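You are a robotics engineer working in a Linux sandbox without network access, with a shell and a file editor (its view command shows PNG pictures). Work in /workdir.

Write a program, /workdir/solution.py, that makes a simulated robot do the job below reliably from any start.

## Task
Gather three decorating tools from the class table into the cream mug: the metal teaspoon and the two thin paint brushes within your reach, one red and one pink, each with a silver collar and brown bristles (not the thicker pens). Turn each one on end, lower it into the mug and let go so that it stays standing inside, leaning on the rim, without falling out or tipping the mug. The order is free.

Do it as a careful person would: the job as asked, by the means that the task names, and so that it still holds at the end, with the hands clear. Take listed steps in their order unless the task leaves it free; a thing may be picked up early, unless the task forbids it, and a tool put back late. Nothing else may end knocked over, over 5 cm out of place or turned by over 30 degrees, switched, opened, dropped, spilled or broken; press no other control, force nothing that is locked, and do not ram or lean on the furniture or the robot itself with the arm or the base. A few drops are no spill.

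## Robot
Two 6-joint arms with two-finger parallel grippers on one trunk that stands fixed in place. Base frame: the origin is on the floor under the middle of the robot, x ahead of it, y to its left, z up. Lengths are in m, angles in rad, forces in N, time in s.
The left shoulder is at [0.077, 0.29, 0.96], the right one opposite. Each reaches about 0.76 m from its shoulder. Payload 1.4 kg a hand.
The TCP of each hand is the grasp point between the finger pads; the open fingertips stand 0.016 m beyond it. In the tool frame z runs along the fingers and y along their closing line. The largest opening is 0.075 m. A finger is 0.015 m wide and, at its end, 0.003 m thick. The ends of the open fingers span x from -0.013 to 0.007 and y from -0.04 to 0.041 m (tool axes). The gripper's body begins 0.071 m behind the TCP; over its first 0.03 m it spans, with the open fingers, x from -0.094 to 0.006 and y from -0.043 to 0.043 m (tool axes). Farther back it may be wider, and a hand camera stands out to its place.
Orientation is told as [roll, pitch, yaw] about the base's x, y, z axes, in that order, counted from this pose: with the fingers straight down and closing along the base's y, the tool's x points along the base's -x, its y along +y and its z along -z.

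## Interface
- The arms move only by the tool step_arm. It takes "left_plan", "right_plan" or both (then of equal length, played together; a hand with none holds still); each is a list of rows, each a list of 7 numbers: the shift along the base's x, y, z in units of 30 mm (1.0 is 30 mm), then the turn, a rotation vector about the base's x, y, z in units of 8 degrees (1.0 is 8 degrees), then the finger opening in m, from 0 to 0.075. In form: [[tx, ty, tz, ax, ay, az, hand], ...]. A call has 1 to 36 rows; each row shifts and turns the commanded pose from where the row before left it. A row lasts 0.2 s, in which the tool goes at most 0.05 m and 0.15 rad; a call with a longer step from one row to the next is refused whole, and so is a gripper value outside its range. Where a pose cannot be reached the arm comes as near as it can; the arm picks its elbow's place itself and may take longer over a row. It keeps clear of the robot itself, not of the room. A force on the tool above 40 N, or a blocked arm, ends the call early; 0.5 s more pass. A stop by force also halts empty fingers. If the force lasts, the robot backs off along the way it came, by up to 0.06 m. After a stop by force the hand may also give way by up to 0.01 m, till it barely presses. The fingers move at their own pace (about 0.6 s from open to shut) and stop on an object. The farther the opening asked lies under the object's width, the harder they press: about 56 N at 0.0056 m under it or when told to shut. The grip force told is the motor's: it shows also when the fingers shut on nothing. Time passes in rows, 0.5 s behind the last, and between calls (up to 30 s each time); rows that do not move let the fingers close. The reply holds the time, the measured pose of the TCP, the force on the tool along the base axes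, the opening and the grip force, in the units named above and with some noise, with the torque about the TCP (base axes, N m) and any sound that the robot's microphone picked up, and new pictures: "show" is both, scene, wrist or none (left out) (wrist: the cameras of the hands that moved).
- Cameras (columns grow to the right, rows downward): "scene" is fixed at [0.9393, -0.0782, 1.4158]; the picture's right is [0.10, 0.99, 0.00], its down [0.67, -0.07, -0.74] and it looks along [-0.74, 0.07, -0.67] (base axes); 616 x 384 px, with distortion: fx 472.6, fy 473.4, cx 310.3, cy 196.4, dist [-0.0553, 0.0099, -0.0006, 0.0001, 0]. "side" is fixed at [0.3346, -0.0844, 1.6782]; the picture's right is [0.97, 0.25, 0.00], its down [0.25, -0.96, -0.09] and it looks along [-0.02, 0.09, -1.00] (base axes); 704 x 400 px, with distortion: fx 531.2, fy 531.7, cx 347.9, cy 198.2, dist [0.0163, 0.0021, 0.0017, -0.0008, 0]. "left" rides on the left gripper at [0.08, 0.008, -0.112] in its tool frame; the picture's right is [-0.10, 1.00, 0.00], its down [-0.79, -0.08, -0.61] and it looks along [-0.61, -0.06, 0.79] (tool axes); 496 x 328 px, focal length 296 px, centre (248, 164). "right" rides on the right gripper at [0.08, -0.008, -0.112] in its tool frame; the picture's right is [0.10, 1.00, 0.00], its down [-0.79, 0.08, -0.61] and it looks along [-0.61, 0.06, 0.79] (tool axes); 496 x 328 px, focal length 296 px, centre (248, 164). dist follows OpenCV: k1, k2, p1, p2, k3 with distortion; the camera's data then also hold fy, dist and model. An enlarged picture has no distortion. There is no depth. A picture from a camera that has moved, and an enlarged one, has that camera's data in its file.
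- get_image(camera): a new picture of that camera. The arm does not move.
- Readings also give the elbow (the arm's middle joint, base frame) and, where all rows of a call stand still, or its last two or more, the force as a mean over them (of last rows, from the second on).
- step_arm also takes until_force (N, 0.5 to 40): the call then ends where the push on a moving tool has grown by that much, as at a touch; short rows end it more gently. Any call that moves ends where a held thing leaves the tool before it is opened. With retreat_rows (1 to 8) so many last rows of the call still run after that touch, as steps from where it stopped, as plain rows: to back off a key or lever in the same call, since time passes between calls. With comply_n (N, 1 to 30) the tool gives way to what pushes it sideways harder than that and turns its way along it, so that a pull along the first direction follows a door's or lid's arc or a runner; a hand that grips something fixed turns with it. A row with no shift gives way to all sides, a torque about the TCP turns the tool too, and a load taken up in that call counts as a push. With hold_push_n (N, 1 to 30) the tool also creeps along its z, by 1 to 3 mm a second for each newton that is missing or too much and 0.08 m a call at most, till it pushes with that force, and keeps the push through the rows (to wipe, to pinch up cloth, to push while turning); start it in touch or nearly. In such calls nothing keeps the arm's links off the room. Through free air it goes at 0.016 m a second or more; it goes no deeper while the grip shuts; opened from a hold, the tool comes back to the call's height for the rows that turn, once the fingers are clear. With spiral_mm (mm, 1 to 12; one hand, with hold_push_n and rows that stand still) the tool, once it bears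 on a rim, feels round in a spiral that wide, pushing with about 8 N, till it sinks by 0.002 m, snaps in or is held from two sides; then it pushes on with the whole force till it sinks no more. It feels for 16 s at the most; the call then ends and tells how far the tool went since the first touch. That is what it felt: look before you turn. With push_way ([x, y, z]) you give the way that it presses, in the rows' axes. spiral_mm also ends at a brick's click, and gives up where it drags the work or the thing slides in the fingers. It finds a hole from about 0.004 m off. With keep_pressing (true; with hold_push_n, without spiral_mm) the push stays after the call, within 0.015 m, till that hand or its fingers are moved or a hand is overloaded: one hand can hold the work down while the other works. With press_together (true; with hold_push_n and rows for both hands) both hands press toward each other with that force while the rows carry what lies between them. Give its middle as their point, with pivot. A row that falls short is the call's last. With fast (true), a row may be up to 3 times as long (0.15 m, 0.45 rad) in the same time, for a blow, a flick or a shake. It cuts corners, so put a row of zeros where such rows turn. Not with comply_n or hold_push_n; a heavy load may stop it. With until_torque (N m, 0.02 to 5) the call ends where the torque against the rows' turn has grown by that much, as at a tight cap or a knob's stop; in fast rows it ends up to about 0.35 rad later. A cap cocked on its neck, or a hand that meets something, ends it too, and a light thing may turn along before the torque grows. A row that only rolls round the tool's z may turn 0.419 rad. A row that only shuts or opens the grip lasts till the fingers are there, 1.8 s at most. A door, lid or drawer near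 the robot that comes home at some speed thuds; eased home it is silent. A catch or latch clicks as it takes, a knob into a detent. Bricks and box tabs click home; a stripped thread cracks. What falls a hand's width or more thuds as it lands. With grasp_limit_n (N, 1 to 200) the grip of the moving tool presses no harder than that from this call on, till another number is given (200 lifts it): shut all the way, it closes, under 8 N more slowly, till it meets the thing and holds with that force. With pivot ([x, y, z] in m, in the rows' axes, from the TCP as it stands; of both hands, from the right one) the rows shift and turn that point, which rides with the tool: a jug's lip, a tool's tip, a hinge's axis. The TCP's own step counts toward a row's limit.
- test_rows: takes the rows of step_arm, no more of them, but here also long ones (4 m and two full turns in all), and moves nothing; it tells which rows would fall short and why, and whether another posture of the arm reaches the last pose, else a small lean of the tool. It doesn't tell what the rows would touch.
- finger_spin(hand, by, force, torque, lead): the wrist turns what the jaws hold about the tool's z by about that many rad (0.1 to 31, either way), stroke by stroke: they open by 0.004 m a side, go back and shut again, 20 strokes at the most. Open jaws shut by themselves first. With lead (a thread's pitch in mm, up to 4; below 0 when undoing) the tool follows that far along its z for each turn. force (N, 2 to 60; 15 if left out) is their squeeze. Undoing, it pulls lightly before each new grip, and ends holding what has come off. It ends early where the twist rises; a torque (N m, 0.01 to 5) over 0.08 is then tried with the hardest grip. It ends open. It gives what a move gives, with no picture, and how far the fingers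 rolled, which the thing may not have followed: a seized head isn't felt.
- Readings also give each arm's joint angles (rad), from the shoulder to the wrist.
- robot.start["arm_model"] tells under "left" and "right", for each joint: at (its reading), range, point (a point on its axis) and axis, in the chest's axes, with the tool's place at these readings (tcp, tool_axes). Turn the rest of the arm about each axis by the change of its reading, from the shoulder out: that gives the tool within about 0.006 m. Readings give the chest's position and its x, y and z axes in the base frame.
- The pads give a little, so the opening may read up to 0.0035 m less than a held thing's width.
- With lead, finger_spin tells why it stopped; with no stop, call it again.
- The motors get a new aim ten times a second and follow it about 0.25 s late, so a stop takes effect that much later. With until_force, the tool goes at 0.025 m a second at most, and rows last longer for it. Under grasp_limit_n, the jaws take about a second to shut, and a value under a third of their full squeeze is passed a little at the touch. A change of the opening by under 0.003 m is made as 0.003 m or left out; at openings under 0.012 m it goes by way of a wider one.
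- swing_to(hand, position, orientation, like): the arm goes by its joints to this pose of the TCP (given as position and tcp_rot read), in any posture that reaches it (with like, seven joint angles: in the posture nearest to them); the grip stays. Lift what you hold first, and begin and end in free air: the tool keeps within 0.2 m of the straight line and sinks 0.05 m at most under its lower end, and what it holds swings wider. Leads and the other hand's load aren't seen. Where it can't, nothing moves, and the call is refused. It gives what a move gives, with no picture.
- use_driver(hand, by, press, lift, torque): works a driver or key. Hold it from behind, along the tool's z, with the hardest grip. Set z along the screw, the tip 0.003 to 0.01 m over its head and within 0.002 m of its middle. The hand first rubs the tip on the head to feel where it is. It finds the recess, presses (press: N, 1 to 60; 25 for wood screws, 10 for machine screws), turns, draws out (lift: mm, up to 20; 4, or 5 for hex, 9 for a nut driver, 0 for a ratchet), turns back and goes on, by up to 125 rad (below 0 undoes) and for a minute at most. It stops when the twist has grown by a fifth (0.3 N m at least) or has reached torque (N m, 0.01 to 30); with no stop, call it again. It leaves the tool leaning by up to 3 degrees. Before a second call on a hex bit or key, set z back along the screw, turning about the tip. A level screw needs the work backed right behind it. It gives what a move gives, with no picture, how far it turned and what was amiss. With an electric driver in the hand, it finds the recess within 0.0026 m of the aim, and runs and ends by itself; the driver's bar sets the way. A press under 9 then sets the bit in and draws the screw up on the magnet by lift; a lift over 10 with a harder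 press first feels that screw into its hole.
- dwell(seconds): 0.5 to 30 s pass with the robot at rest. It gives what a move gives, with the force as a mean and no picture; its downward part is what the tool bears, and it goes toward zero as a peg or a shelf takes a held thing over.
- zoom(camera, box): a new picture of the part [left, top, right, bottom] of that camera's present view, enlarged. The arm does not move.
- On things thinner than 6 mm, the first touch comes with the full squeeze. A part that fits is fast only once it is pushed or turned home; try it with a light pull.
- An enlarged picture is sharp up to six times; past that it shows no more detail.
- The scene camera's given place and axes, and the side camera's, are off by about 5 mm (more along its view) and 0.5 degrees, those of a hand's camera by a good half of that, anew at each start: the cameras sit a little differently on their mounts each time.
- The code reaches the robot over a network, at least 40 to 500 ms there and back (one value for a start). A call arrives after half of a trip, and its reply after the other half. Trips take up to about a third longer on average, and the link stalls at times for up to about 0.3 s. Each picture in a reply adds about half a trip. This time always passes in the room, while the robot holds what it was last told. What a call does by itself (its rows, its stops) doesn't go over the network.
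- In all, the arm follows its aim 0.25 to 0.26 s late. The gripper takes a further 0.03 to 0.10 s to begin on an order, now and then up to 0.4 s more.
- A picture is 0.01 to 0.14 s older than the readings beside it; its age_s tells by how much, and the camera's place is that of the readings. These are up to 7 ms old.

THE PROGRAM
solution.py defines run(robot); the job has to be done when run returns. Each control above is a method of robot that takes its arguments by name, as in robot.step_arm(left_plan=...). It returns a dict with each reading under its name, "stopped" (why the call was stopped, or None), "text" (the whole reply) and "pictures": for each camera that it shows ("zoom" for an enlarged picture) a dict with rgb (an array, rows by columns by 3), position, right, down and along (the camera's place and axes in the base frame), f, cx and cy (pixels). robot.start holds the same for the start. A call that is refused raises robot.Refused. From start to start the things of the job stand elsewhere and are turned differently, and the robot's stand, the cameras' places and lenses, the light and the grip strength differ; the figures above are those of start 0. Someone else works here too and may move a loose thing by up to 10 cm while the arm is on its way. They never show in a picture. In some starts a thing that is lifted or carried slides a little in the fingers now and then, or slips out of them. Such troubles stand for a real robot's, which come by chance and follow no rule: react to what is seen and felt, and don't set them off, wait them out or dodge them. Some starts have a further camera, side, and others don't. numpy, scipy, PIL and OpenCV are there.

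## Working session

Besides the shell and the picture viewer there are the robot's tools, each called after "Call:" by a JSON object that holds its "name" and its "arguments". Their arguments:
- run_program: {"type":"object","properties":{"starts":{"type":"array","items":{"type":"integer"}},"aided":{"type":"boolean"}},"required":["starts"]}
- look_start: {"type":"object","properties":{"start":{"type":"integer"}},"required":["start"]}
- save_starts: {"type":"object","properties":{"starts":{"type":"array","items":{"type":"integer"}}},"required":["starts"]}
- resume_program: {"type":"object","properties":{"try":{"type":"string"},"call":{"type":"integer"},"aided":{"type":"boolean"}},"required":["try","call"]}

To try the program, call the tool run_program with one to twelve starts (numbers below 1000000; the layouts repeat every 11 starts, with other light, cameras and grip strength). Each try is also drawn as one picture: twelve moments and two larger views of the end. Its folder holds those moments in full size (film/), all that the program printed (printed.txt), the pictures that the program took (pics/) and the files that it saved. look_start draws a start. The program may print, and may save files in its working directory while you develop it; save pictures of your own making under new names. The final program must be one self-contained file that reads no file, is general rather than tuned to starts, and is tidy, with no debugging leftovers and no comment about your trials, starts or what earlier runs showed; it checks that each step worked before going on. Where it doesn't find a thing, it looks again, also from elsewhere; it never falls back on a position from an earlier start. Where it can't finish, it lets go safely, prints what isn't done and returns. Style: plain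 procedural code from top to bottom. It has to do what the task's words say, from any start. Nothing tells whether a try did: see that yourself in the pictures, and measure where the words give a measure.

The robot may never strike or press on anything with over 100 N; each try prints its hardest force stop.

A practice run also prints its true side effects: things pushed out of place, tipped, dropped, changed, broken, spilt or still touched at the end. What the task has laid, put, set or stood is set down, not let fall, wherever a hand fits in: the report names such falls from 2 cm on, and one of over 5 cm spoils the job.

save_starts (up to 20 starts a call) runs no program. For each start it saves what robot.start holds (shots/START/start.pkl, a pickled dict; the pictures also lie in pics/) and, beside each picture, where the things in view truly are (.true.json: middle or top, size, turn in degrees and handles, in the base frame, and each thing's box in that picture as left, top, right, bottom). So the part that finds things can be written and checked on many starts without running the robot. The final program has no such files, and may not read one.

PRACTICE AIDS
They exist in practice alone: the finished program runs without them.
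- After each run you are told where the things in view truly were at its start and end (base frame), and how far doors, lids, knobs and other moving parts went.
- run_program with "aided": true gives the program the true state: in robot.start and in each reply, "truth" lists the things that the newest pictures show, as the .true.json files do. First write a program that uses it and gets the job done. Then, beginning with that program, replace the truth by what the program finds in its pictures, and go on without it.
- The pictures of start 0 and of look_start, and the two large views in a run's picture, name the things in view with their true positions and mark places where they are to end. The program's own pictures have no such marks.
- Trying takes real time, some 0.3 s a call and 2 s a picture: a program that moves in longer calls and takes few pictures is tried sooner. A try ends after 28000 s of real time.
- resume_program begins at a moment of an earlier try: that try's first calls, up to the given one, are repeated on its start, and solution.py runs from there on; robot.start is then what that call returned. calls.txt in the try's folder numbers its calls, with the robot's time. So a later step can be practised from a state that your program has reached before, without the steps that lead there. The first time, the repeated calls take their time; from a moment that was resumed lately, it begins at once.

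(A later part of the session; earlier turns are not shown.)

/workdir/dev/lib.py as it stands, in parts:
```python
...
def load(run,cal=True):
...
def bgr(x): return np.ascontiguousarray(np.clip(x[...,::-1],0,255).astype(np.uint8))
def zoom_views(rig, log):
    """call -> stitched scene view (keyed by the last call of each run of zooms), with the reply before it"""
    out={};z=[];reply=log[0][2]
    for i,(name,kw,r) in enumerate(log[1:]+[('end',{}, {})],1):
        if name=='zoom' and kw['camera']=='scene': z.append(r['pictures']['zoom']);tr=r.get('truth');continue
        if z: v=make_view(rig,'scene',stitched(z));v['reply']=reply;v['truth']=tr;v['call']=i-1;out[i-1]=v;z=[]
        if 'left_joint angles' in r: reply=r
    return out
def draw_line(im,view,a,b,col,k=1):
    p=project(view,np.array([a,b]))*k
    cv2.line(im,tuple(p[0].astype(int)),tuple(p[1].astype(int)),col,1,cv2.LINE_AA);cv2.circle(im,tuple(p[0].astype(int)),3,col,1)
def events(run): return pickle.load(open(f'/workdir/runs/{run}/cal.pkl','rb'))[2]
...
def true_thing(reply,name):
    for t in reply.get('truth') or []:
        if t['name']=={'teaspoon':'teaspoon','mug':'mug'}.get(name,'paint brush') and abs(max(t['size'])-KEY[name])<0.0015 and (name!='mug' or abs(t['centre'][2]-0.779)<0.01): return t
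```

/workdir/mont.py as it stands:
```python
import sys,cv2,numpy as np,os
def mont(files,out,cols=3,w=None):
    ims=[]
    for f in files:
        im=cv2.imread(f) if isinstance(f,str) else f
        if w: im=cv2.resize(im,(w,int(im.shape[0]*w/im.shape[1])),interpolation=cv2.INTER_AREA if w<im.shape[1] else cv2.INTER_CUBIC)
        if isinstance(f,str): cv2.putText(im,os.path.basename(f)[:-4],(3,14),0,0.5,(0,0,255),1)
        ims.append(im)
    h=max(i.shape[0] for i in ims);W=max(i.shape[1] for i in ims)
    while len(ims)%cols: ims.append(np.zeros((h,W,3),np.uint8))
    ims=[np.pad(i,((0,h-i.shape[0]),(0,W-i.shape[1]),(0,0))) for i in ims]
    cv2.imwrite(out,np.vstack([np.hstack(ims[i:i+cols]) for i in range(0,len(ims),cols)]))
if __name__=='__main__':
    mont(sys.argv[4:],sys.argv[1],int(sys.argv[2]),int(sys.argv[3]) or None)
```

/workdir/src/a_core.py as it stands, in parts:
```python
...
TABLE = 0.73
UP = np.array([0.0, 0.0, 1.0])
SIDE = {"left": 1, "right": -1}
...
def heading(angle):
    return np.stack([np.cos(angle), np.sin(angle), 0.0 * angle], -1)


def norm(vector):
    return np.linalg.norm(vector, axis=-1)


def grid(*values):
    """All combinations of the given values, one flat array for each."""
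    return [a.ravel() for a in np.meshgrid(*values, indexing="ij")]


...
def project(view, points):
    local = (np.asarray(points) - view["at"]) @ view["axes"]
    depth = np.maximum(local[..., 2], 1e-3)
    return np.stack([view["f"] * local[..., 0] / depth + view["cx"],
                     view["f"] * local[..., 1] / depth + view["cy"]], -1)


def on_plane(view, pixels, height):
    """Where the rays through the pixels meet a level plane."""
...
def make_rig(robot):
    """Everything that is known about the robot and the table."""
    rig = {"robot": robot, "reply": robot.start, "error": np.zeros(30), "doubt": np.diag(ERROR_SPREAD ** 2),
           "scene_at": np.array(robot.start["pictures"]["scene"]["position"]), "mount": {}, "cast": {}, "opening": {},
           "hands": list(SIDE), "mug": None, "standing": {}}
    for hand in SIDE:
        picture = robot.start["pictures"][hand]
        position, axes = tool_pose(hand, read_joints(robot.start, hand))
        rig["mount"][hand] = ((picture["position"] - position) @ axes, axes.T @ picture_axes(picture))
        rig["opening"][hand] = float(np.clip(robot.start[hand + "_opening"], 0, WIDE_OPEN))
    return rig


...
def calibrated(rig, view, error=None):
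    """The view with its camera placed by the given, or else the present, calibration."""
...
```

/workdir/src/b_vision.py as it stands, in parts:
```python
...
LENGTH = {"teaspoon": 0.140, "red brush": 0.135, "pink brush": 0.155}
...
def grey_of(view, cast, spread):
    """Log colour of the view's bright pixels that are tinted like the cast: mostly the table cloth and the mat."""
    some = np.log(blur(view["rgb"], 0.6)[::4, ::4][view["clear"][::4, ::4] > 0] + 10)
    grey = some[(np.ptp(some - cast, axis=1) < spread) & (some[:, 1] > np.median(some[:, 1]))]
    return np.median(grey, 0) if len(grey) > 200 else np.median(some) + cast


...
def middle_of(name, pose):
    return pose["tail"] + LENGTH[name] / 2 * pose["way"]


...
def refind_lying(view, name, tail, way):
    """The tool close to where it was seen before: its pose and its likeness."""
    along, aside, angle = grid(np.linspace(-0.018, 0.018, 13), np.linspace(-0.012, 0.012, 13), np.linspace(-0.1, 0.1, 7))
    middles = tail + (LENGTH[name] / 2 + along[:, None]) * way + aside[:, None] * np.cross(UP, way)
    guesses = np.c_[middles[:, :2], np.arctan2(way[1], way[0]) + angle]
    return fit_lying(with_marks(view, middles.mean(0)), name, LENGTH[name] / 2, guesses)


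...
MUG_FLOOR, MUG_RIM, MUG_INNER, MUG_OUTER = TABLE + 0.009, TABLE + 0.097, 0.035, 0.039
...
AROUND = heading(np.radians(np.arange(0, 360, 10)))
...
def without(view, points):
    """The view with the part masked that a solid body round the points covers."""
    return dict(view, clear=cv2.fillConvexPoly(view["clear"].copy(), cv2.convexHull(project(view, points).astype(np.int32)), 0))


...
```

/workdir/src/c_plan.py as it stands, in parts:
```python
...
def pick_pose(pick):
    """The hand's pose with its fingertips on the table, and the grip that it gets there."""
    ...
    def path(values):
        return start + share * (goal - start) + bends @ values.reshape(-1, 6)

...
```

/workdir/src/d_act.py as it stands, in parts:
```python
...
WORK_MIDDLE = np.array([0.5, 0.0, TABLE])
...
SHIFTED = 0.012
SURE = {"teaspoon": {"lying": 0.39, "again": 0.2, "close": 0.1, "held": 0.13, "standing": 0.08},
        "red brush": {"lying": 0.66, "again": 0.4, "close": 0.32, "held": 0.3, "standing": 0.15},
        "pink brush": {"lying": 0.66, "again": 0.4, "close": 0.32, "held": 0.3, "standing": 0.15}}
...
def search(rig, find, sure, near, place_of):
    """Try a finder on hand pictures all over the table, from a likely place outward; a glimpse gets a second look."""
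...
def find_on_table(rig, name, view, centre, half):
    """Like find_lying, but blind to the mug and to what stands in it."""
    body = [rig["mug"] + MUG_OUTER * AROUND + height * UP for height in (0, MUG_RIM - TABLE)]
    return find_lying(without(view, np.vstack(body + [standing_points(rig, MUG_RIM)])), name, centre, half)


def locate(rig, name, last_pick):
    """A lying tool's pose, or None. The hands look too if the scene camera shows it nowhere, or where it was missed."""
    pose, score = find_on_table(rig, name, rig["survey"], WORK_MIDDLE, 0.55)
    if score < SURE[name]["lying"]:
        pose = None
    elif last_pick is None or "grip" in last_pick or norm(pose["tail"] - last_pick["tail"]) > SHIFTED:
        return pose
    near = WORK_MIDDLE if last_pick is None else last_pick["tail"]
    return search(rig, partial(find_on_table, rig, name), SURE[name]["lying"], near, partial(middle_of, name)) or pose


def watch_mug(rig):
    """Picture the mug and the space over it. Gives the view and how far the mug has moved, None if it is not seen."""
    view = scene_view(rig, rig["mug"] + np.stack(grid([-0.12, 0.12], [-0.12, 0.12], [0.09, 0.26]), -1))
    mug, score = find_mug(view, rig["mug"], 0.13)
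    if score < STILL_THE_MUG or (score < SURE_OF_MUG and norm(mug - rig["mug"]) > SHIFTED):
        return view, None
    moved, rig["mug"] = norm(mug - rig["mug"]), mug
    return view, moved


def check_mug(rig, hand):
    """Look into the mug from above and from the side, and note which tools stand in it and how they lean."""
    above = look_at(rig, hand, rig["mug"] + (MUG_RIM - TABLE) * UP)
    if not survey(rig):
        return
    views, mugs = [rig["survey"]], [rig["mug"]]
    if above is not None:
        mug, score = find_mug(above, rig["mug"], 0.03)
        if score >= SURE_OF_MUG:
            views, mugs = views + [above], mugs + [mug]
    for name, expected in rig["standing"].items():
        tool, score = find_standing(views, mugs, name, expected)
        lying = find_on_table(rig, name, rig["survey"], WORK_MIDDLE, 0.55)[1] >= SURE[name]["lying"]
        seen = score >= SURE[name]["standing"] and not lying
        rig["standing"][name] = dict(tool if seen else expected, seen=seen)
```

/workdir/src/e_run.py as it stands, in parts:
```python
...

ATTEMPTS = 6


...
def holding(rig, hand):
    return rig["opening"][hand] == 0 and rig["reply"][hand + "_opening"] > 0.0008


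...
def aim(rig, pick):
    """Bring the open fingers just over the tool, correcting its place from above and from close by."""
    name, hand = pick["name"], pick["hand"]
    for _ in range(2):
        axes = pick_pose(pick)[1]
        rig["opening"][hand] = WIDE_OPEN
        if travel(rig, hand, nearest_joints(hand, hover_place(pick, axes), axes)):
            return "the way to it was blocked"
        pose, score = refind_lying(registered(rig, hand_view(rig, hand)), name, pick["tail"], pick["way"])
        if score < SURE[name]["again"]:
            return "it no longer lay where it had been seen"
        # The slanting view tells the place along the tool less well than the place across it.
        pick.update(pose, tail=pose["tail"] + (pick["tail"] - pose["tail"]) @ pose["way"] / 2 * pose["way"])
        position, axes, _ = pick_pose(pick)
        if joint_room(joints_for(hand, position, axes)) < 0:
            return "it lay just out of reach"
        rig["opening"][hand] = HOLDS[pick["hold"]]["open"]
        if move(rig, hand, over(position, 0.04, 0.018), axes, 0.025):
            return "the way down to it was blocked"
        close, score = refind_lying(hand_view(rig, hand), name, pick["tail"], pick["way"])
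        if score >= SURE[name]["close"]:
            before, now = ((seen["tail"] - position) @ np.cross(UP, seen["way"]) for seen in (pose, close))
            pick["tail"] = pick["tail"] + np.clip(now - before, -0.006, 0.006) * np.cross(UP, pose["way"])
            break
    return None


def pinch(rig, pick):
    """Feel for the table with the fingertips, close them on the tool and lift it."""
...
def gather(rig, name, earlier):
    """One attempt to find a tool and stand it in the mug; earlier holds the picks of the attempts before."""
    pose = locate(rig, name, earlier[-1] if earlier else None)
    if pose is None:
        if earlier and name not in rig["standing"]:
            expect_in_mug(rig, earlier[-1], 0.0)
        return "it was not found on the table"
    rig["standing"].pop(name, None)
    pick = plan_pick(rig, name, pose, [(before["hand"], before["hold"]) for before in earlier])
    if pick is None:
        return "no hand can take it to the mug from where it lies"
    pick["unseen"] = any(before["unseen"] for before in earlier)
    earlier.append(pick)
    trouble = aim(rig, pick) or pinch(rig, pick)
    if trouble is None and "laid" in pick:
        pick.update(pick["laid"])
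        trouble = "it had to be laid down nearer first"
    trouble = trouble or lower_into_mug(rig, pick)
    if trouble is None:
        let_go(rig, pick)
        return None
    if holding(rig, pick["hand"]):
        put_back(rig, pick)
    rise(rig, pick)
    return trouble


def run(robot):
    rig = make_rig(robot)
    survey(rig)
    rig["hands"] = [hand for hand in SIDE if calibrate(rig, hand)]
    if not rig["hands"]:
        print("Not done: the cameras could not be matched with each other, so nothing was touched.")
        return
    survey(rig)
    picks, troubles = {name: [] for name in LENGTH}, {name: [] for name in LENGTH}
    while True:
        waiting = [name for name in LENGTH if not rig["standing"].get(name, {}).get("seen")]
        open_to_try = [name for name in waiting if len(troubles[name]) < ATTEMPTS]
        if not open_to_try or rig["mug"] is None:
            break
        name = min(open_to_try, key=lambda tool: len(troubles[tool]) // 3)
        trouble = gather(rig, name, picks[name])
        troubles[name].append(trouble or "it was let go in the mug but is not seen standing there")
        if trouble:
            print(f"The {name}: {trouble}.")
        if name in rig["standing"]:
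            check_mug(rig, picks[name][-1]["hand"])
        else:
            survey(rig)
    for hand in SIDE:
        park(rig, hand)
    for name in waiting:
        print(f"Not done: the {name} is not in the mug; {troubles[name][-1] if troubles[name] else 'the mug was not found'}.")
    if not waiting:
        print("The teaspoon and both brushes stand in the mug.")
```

View /workdir/v/m.png

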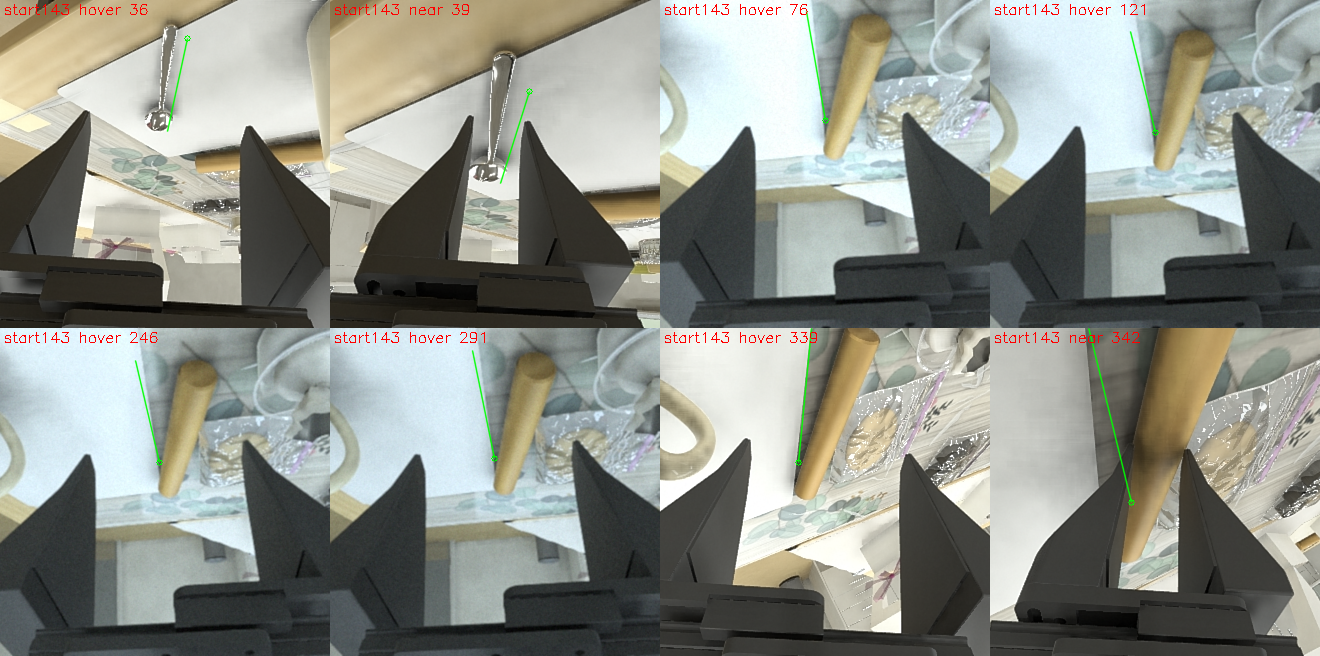

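```bash
cd /workdir && cat calls.py && python3 - <<'E'
exec(open('dev/lib.py').read())
for e in events('019_start107'):
    if e.get('name')=='teaspoon' or e['tag'] in('scene',): print(e['tag'],e['call'],end=' | ')
E
echo; python3 t39.py 019; ls runs/019_start107
```

```text
import sys;exec(open('dev/lib.py').read())
run=sys.argv[1];rig,views,log=load(run)
for i in range(int(sys.argv[2]),int(sys.argv[3])+1):
    n,kw,r=log[i]
    if n!='step_arm': continue
    hand='left' if 'left_plan' in kw else 'right';rows=np.array(kw[hand+'_plan']);rig['reply']=r;q=true_joints(rig,hand);p,R=tool_pose(hand,q);o=r[hand+'_opening']
    tips=[placed(p,R,finger_points(o,s))[:,2].min()-TABLE for s in(1,-1)]
    print(i,hand[0],len(rows),(rows[:,:3].sum(0)*30).round(1),[k for k in kw if 'plan' not in k],'tcp',p,'tips',np.round(np.array(tips)*1000,1),'F',np.round(r[hand+'_ft_force']),'o%.1f'%(o*1000),'q',np.degrees(q).round(),'STOP' if r['stopped'] else '')
scene 11 | scene 34 | hover 36 | near 39 | hover 41 | scene 51 | hover 53 | near 56 | watch 69 | entry 69 | watch 73 | entry 73 | above 79 | scene 89 | stand 89 | scene 133 | stand 133 | scene 177 | stand 177 | 
start107 teas r29 l18 (fit top35 foot 7) | red  r32 l35 (fit top 1 foot 3) | pink r31 l25 (fit top 1 foot 2)
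start113 teas r38 l31 (fit top 1 foot 5) | red  r32 l35 (fit top 1 foot 7) | pink r33 l25 (fit top 1 foot 9)
start126 teas r30 l33 (fit top 1 foot 6) | red  r33 l16 (fit top 3 foot 2) | pink r32 l34 (fit top 2 foot 2)
start137 teas r36 l31 (fit top 4 foot 7) | red  r30 l35 (fit top 1 foot19) | pink r32 l36 (fit top 2 foot 2)
start140 teas r33 l25 (fit top 4 foot 3) | red  r31 l27 (fit top 3 foot 6) | pink r30 l36 (fit top 5 foot 5)
start143 red  r32 l37 (fit top 6 foot 2) | pink r30 l36 (fit top 2 foot 2)
start38 red  r34 l25 (fit top 2 foot 9) | pink r32 l36 (fit top 3 foot 1)
cal.pkl
calls.txt
film
film.png
log.pkl
pics
printed.txt
solution.py
```

```bash
cd /workdir && python3 calls.py 019_start107 56 79; python3 - <<'E'
exec(open('dev/lib.py').read())
rig,views,log=load('019_start107')
for i in range(72,80):
    n,kw,r=log[i]
    t=true_thing(r,'teaspoon')
    print(i,n,r.get('stopped'),t and (t['centre'],t['tilt']), (r.get('text') or '')[-200:].replace('\n',' ') if i in(74,75,76) else '')
E
```

```text
56 r 1 [0. 0. 0.] ['show'] tcp [ 0.517 -0.115  0.762] tips [15.  14.9] F [-4. -1.  0.] o23.9 q [17. 52. 82. 29. 63. 55.] 
57 r 3 [  1.2  -0.4 -11.3] [] tcp [ 0.52  -0.115  0.754] tips [7.  7.2] F [2. 1. 0.] o23.9 q [17. 53. 82. 27. 64. 55.] 
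58 r 5 [0. 0. 0.] ['hold_push_n', 'push_way'] tcp [ 0.521 -0.115  0.75 ] tips [2.8 3.1] F [-4. -2.  4.] o23.9 q [17. 53. 82. 27. 64. 55.] 
59 r 3 [0. 0. 4.] [] tcp [ 0.52  -0.115  0.75 ] tips [2.8 2.9] F [-4. -2.  3.] o23.9 q [17. 53. 82. 27. 64. 55.] 
60 r 2 [0. 0. 0.] [] tcp [ 0.521 -0.115  0.75 ] tips [2.8 2.9] F [-5. -1.  3.] o13.0 q [17. 53. 82. 27. 64. 55.] 
61 r 5 [0. 0. 0.] ['hold_push_n', 'push_way'] tcp [ 0.52  -0.114  0.749] tips [2.1 2.1] F [-6. -2.  5.] o13.0 q [17. 54. 82. 28. 64. 55.] 
62 r 3 [0. 0. 4.] [] tcp [ 0.521 -0.115  0.749] tips [2.1 2.1] F [-4. -2.  4.] o13.0 q [17. 54. 82. 28. 64. 55.] 
63 r 2 [0. 0. 0.] [] tcp [ 0.522 -0.114  0.75 ] tips [3.4 3.4] F [-3. -2.  3.] o6.9 q [17. 54. 82. 27. 64. 55.] 
64 r 5 [-4.4 -2.1 86.2] [] tcp [ 0.51  -0.118  0.814] tips [67.3 67. ] F [ 0. -0. -2.] o6.9 q [17. 46. 79. 40. 64. 55.] 
65 r 16 [-94.9  48.5 153.1] [] tcp [ 0.427 -0.069  0.982] tips [215.4 216.1] F [ 1.  1. -0.] o6.9 q [ 52.  22.  97.  48. 136. 105.] 
66 r 2 [ -6.   -1.1 -10.2] [] tcp [ 0.42  -0.069  0.976] tips [207.8 208.1] F [1. 1. 2.] o6.9 q [ 53.  23.  99.  48. 137. 103.] 
67 r 1 [ 0.5 -1.1 -3.5] [] tcp [ 0.42  -0.071  0.972] tips [203.3 203.4] F [-0. -0.  3.] o6.9 q [ 53.  23.  99.  48. 137. 103.] 
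70 r 2 [ -5.3   2.8 -19.9] ['until_force'] tcp [ 0.415 -0.069  0.952] tips [183.9 184. ] F [0. 1. 0.] o6.9 q [ 54.  24. 102.  45. 138. 102.] 
71 r 1 [ 0.   1.  -0.2] [] tcp [ 0.414 -0.07   0.951] tips [182.7 182.9] F [-1. -6.  0.] o6.7 q [ 54.  25. 102.  45. 138. 101.] 
74 r 3 [  2.3  -0.1 -36.1] ['until_force'] tcp [ 0.417 -0.067  0.918] tips [148.6 149.2] F [1. 1. 2.] o6.7 q [ 54.  28. 105.  37. 138. 102.] 
75 r 1 [-0.5 -2.7 -2.8] [] tcp [ 0.417 -0.07   0.914] tips [146.1 146.2] F [-2. -3.  1.] o0.8 q [ 54.  28. 106.  36. 137. 102.] 
76 r 2 [0. 0. 0.] [] tcp [ 0.417 -0.07   0.914] tips [145.9 145.9] F [-2. -1.  1.] o23.7 q [ 54.  28. 106.  36. 137. 103.] 
77 r 6 [-20.3  10.   99.6] [] tcp [ 0.398 -0.062  1.003] tips [236.1 234.7] F [-0. -2. -2.] o23.7 q [ 57.  22.  93.  61. 137.  98.] 
78 r 4 [ -7.8   5.5 -70.1] [] tcp [ 0.389 -0.058  0.943] tips [194.6 196.4] F [-3. -5. -1.] o74.5 q [ 52.  26.  89.  63. 116.  92.] 
79 r 1 [0. 0. 0.] ['show'] tcp [ 0.389 -0.058  0.943] tips [194.6 196.4] F [-3. -4. -1.] o74.5 q [ 52.  26.  89.  63. 116.  92.] 
72 zoom None ([0.424, -0.067, 0.898], 82) 
73 zoom None ([0.424, -0.067, 0.898], 82) 
74 step_arm None ([0.426, -0.063, 0.865], 83) bow: [0.1449, -0.184, 1.1929] right joints allow a turn about the tool's z of: [4.014, -0.175] chest position: [0.0001, -0.0002, 0.9599] chest axes: [[1.0, 0.0, 0.0], [0.0, 1.0, 0.0], [0.0, 0.0, 1.0]]
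75 step_arm None ([0.43, -0.066, 0.86], 101) bow: [0.1461, -0.184, 1.1929] right joints allow a turn about the tool's z of: [4.014, -0.175] chest position: [0.0001, -0.0002, 0.9599] chest axes: [[1.0, 0.0, 0.0], [0.0, 1.0, 0.0], [0.0, 0.0, 1.0]]
76 step_arm None ([0.434, -0.076, 0.803], 106) bow: [0.1461, -0.184, 1.1929] right joints allow a turn about the tool's z of: [4.014, -0.175] chest position: [0.0001, -0.0002, 0.9599] chest axes: [[1.0, 0.0, 0.0], [0.0, 1.0, 0.0], [0.0, 0.0, 1.0]]
77 step_arm None ([0.434, -0.076, 0.803], 106) 
78 step_arm None ([0.434, -0.076, 0.803], 106) 
79 step_arm None ([0.434, -0.076, 0.803], 106) 
```

```bash
cd /workdir && C=4 python3 t16.py teas entry,above,stand 019_start107
```

```text
(no output)
```

View /workdir/v/m.png

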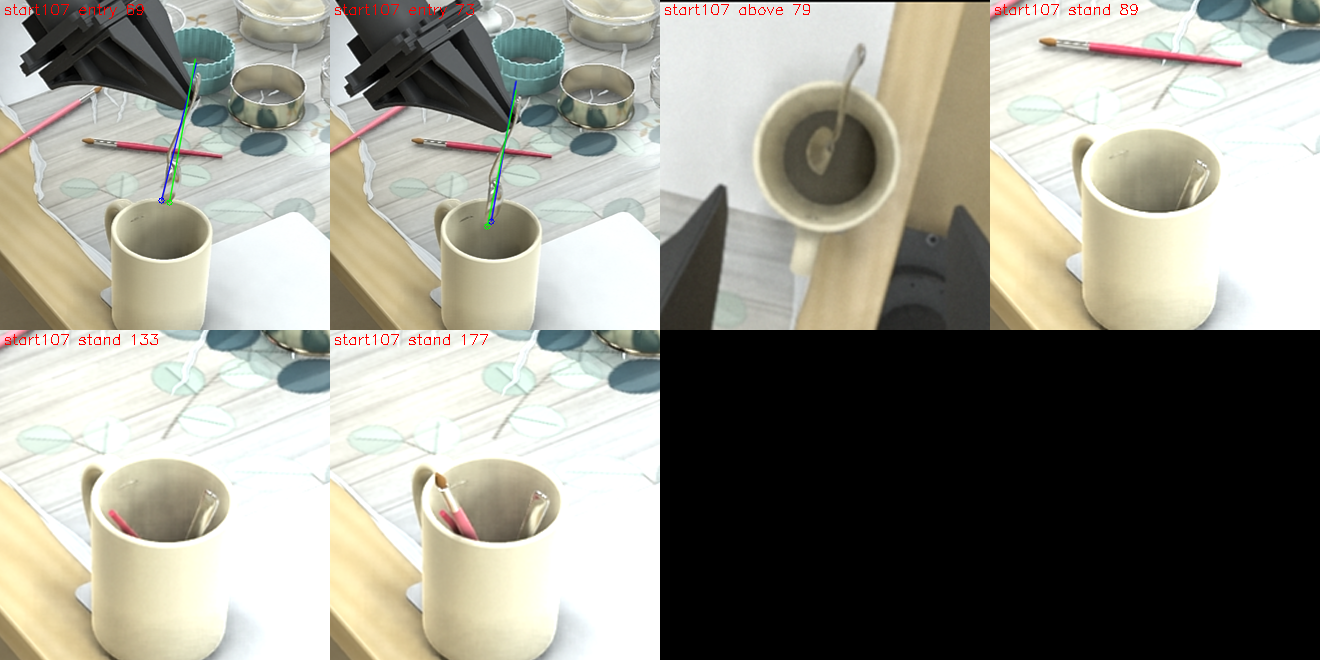

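```bash
cd /workdir && python3 - <<'E'
import pickle,glob,numpy as np
for f in sorted(glob.glob('runs/0*/log.pkl')):
    if f<'runs/007': continue
    try: log=pickle.load(open(f,'rb'))
    except Exception as e: continue
    out=[]
    for i,(n,kw,r) in enumerate(log[1:],1):
        if n!='step_arm': continue
        for h in('left','right'):
            if h+'_plan' in kw and kw[h+'_plan'][-1][6]==0 and r[h+'_opening']<0.0022: out.append('%d:%.2f/%.0f'%(i,1000*r[h+'_opening'],r[h+'_grasp_force']))
    if out: print(f[5:-8],' '.join(out[:14]))
E
```

```text
007_start3 39:0.00/39 40:0.00/39 41:0.00/40 42:0.00/40
008_start1 41:0.00/43 42:0.00/42
008_start4 68:0.00/36 69:0.00/36 70:0.00/36
009_start1 37:0.00/44 38:0.00/44 39:0.00/44 55:0.60/57 56:0.60/57 57:0.00/44
009_start10 103:0.00/41 104:0.00/41 105:0.00/42
009_start5 103:0.00/41 104:0.00/42 105:0.00/41
009_start6 37:0.00/39 38:0.00/39 39:0.00/39
009_start9 43:0.00/41 44:0.00/41 45:0.00/40
010_start20 63:0.00/36 87:0.70/52 207:0.00/40
011_start7 130:2.00/57 131:2.00/57 132:2.00/57 133:2.00/57 134:2.00/57
011_start9 46:1.50/52 47:1.50/52 48:1.50/52 49:1.50/52 50:1.50/52 107:2.00/52 108:2.00/52 109:2.00/52 110:2.00/52 111:2.00/52 131:2.00/52 132:2.00/52 133:2.00/52 134:2.00/52
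014_start37 48:0.00/37 120:0.00/34 184:0.00/34
014_start39 52:0.00/39 116:0.00/37 186:0.00/37
014_start40 50:0.00/40 137:0.00/43 207:0.00/44
014_start43 44:0.00/40 121:0.00/43 185:0.00/43
015_start37 48:0.00/39
015_start41 50:0.00/38
015_start42 44:0.00/40
015_start44 46:0.00/39
015_start46 60:0.00/42
019_start107 75:0.80/53
019_start143 349:0.00/39
```

```bash
cd /workdir && python3 - <<'E'
import re
def sub(f,a,b):
    s=open(f).read(); assert s.count(a)==1,(f,a,s.count(a)); open(f,'w').write(s.replace(a,b))
sub('src/e_run.py','rig["reply"][hand + "_opening"] > 0.0008','rig["reply"][hand + "_opening"] > 0.0002')
sub('src/a_core.py','"hands": list(SIDE), "mug": None, "standing": {}}','"hands": list(SIDE), "mug": None, "standing": {}, "missed": []}')
s=open('src/d_act.py').read()
a=s.index('def locate(');b=s.index('def watch_mug(')
s=s[:a]+'''def seen_lying(rig, name):
    """The tool's pose on the table in the scene camera's survey, or None; a tool in the mug may lean any way."""
    view = rig["survey"]
    if name in rig["standing"]:
        view = without(view, rig["mug"] + np.vstack([MUG_OUTER * AROUND, 0.065 * AROUND + 0.16 * UP]))
    pose, score = find_on_table(rig, name, view, WORK_MIDDLE, 0.55)
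    return pose if score >= SURE[name]["lying"] else None


def missed_there(rig, name, pose):
    """Whether a hand has already been at this place and has not seen the tool."""
    return any(tool == name and norm(pose["tail"] - tail) < 2 * SHIFTED for tool, tail in rig["missed"])


def locate(rig, name, near):
    """A lying tool's pose, or None. The hands look too if the scene camera shows it nowhere, or where it was missed."""
    pose = seen_lying(rig, name)
    if pose is not None and not missed_there(rig, name, pose):
        return pose
    found = search(rig, partial(find_on_table, rig, name), SURE[name]["lying"], near, partial(middle_of, name))
    return found if found or name in rig["standing"] else pose


'''+s[b:]
open('src/d_act.py','w').write(s)
sub('src/d_act.py','''        lying = find_on_table(rig, name, rig["survey"], WORK_MIDDLE, 0.55)[1] >= SURE[name]["lying"]
        seen = score >= SURE[name]["standing"] and not lying
''','''        lying = seen_lying(rig, name)
        seen = score >= SURE[name]["standing"] and (lying is None or missed_there(rig, name, lying))
''')
sub('src/e_run.py','''    name, hand = pick["name"], pick["hand"]
    for _ in range(2):
        axes = pick_pose(pick)[1]''','''    name, hand, sighted = pick["name"], pick["hand"], pick["tail"]
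    for _ in range(2):
        axes = pick_pose(pick)[1]''')
sub('src/e_run.py','''        if score < SURE[name]["again"]:
''','''        if score < SURE[name]["again"]:
            rig["missed"].append((name, sighted))
''')
sub('src/e_run.py','''    pose = locate(rig, name, earlier[-1] if earlier else None)
''','''    pose = locate(rig, name, earlier[-1]["tail"] if earlier else WORK_MIDDLE)
''')
sub('src/e_run.py','''        return "it was not found on the table"
    rig["standing"].pop(name, None)
''','''        return NOT_FOUND
''')
sub('src/e_run.py','''    trouble = aim(rig, pick) or pinch(rig, pick)
    if trouble is None and "laid" in pick:''','''    trouble = aim(rig, pick)
    if trouble is None:
        rig["standing"].pop(name, None)
        trouble = pinch(rig, pick)
    if trouble is None and "laid" in pick:''')
sub('src/e_run.py','''ATTEMPTS = 6
''','''ATTEMPTS, SEARCHES = 6, 3
NOT_FOUND = "it was not found on the table"
''')
sub('src/e_run.py','''if len(troubles[name]) < ATTEMPTS]''','''if len(troubles[name]) < ATTEMPTS and troubles[name].count(NOT_FOUND) < SEARCHES]''')
sub('src/e_run.py','''the {name} is not in the mug; ''','''the {name} is not seen standing in the mug; ''')
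sub('src/d_act.py','"again": 0.2,','"again": 0.23,')
E
cat > t41.py <<'E'
# seen_lying on logged scene surveys where the tool is believed standing: should be None unless truly lying
exec(open('dev/lib.py').read())
def job(run):
    rig,views,log=load(run);Z=zoom_views(rig,log);out=[];done=set()
    for e in events(run):
        if e['tag']!='scene' or e['call'] not in Z: continue
        rig['error']=e['error'];rig['survey']=calibrated(rig,Z[e['call']]);rig['mug']=e['mug'];rig['standing']=e['standing']
        key=tuple(e['standing'])
        if key in done: continue
        done.add(key)
        for name in LENGTH:
            t=next((x for x in (true_thing(log[c][2],name) for c in range(e['call'],e['call']-12,-1) if log[c][0]=='zoom') if x),None)
            if t is not None and t['centre'][2]<0.76: continue
            if name not in e['standing']: continue
            view=without(rig['survey'], rig["mug"] + np.vstack([MUG_OUTER * AROUND, 0.065 * AROUND + 0.16 * UP]))
            out.append((name,find_on_table(rig,name,view,WORK_MIDDLE,0.55)[1],run,e['call']))
    return out
from multiprocessing import Pool
cv2.setNumThreads(1)
runs=sorted(os.path.basename(p) for a in sys.argv[1:] for p in glob.glob('runs/%s*'%a))
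R=sum(Pool(2).map(job,runs,1),[])
for n in LENGTH: print(n,[(round(x[1],2),x[2][4:],x[3]) for x in sorted([x for x in R if x[0]==n],key=lambda x:-x[1])[:5]])
E
time python3 t41.py 019 013
```

```text
teaspoon [(np.float64(0.48), 'start38', 69), (np.float64(0.41), 'start143', 74), (np.float64(0.37), 'start107', 89), (np.float64(0.37), 'start107', 133), (np.float64(0.37), 'start107', 177)]
red brush [(np.float64(0.46), 'start36', 116), (np.float64(0.45), 'start137', 124), (np.float64(0.43), 'start29', 122), (np.float64(0.42), 'start140', 134), (np.float64(0.4), 'start35', 139)]
pink brush [(np.float64(0.36), 'start107', 177), (np.float64(0.32), 'start126', 166), (np.float64(0.29), 'start38', 203), (np.float64(0.23), 'start143', 211), (np.float64(0.18), 'start36', 156)]
real	1m45.917s
user	3m15.290s
sys	0m5.343s
```

```bash
cd /workdir && cat > t42.py <<'E'
exec(open('dev/lib.py').read())
out=[]
for run,call in(('019_start38',69),('019_start143',74),('019_start107',89)):
    rig,views,log=load(run);Z=zoom_views(rig,log)
    e=[e for e in events(run) if e['call']==call and e['tag']=='scene'][0]
    rig['error']=e['error'];v=calibrated(rig,Z[call]);rig['mug']=e['mug'];rig['standing']=e['standing']
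    view=without(v, rig["mug"] + np.vstack([MUG_OUTER * AROUND, 0.065 * AROUND + 0.16 * UP]))
    p,s=find_on_table(rig,'teaspoon',view,WORK_MIDDLE,0.55)
    im=bgr(v['rgb']*np.where(view['clear']>0,1,0.7)[...,None]);draw_line(im,v,p['tail'],p['tail']+0.14*p['way'],(0,255,0))
    c=project(v,middle_of('teaspoon',p));print(run,s,p,rig['mug'],im.shape)
    out.append(cv2.warpAffine(im,np.array([[1.,0,215-c[0]],[0,1,215-c[1]]]),(430,430)))
mont(out,'v/m.png',3)
E
python3 t42.py
```

```text
019_start38 0.4794169146181763 {'tail': array([ 0.75 , -0.024,  0.739]), 'way': array([-0.765,  0.645,  0.   ]), 'up': array([0., 0., 1.])} [0.537 0.    0.73 ] (704, 1238, 3)
019_start143 0.41022815489105885 {'tail': array([ 0.646, -0.019,  0.739]), 'way': array([-0.721,  0.693,  0.   ]), 'up': array([0., 0., 1.])} [ 0.416 -0.018  0.73 ] (796, 1280, 3)
019_start107 0.3725222008054443 {'tail': array([ 0.669, -0.064,  0.739]), 'way': array([-0.665,  0.746,  0.   ]), 'up': array([0., 0., 1.])} [ 0.409 -0.063  0.73 ] (893, 1403, 3)
```

View /workdir/v/m.png

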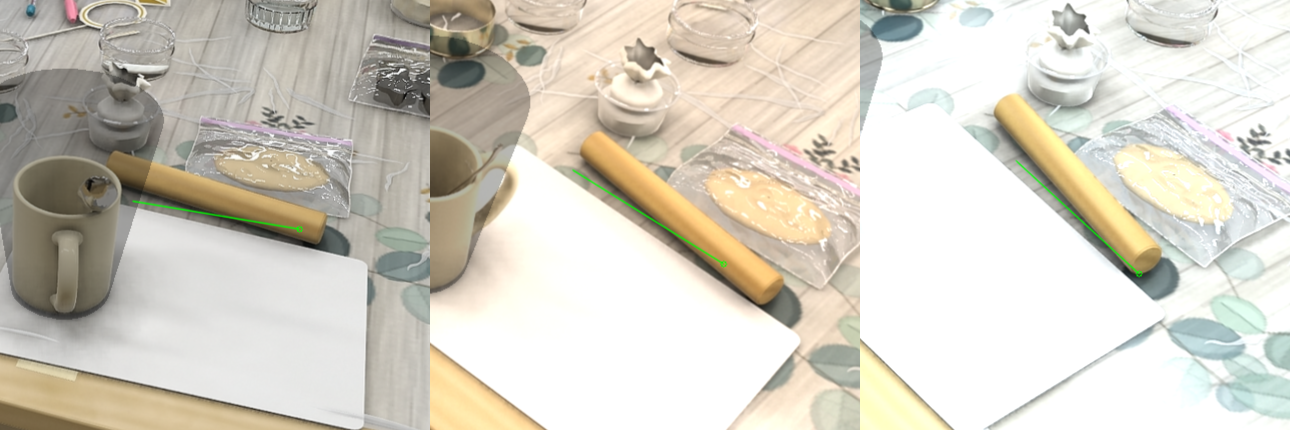

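```bash
cd /workdir && cat > t43.py <<'E'
# crop bench of true and false spoon fits
exec(open('dev/lib.py').read())
NAME='teaspoon'
def crop(v,p):
    mid=middle_of(NAME,p);c=project(v,mid+np.stack(grid([-.13,.13],[-.13,.13],[0]),-1)) if v['camera']=='scene' else np.array([[0,0],[9999,9999]])
    lo=np.maximum(c.min(0),0).astype(int);hi=c.max(0).astype(int)
    w={k:x for k,x in v.items() if k in('at','axes','f','cx','cy','camera','cast','tool')}
    w['cx']-=lo[0];w['cy']-=lo[1];w['rgb']=np.clip(v['rgb'][lo[1]:hi[1],lo[0]:hi[0]],0,255).round().astype(np.uint8);w['clear']=v['clear'][lo[1]:hi[1],lo[0]:hi[0]].copy()
    w['grey']=grey_of(v,v['cast'],0.1)
    return w
def job(run):
    rig,views,log=load(run);Z=zoom_views(rig,log);V={v['call']:v for v in views if not v['zoom']};res=[];done=set();n={'scene':0,'search':0}
    for e in events(run):
        v=Z.get(e['call']) or V.get(e['call']);tag=e['tag']
        if v is None or tag not in('scene','hover','near','search','cal') or (tag in('hover','near') and e['name']!=NAME) or e['call'] in done: continue
        done.add(e['call'])
        rig['error']=e['error'];v=calibrated(rig,v);rig['mug']=e['mug'];rig['standing']=e['standing']
        ts=[true_thing(log[c][2],NAME) for c in range(e['call'],max(e['call']-12,0),-1)]
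        t=ts[0] if tag!='scene' and ts[0] else next((x for x in ts if x),None)
        lying=t is not None and 0.72<t['centre'][2]<0.755
        if tag=='cal': tag='search';rig['error']=events(run)[-1]['error'];v=calibrated(rig,v)
        if tag=='scene':
            key=(lying and tuple(np.round(t['centre'],2)),bool(e['standing']))
            if key in done: continue
            done.add(key)
        if tag=='search':
            n[tag]+=1
            if n[tag]>20: continue
        if tag in('hover','near'): fits=[refind_lying(v,NAME,e['tail'],e['way'])]
        else:
            where=(WORK_MIDDLE,0.55) if tag=='scene' else (on_plane(v,[v['cx'],v['cy']-60],TABLE),0.2)
            fits=[];w=v
            for k in range(2 if tag=='scene' else 1):
                p,s=find_on_table(rig,NAME,w,*where)
                if p is None: break
                fits.append((p,s));w=without(w,middle_of(NAME,p)+np.array([a*p['way']+b*np.cross(UP,p['way']) for a in(-.08,.08) for b in(-.025,.025)]))
        for p,s in fits:
            d=norm((middle_of(NAME,p)-t['centre'])[:2]) if lying else 9
            ok=d<0.03 and p['way']@heading(np.radians(t['yaw']))>0.97
            if ok or (s>0.1 and d>0.05): res.append(dict(run=run,call=e['call'],tag=tag,s=s,ok=bool(ok),pose=p,view=crop(v,p)))
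    return res
from multiprocessing import Pool
cv2.setNumThreads(1)
runs=sorted(os.path.basename(p) for a in sys.argv[1:] for p in glob.glob('runs/%s*'%a))
R=sum(Pool(2).map(job,runs,1),[]);pickle.dump(R,open('dev/spoons.pkl','wb'));print(len(R))
E
time python3 t43.py 010 012 013 014 015 019; ls -la dev/spoons.pkl
```

```text
multiprocessing.pool.RemoteTraceback: 
"""
Traceback (most recent call last):
  File "/workdir/t43.py", line 34, in job
    p,s=find_on_table(rig,NAME,w,*where)
        ~~~~~~~~~~~~~^^^^^^^^^^^^^^^^^^^
  File "/workdir/src/d_act.py", line 102, in find_on_table
    body = [rig["mug"] + MUG_OUTER * AROUND + height * UP for height in (0, MUG_RIM - TABLE)]
            ~~~~~~~~~~~^~~~~~~~~~~~~~~~~~~~
TypeError: unsupported operand type(s) for +: 'NoneType' and 'float'
"""

The above exception was the direct cause of the following exception:

Traceback (most recent call last):
  File "/workdir/t43.py", line 45, in <module>
    R=sum(Pool(2).map(job,runs,1),[]);pickle.dump(R,open('dev/spoons.pkl','wb'));print(len(R))
          ~~~~~~~~~~~^^^^^^^^^^^^
TypeError: unsupported operand type(s) for +: 'NoneType' and 'float'

real	6m20.019s
user	12m2.773s
sys	0m10.714s
ls: cannot access 'dev/spoons.pkl': No such file or directory
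```

```bash
cd /workdir && sed -i "s/rig\['mug'\]=e\['mug'\];rig\['standing'\]/rig['mug']=e['mug'] if e['mug'] is not None else np.array([0.,0,TABLE]);rig['standing']/" t43.py && time python3 t43.py 010 012 013 014 015 019; ls -la dev/spoons.pkl
```

```text
477
-rw-r--r-- 1 agent agent 270570159 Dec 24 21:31 dev/spoons.pkl
real	6m38.296s
user	12m39.199s
sys	0m9.658s
```

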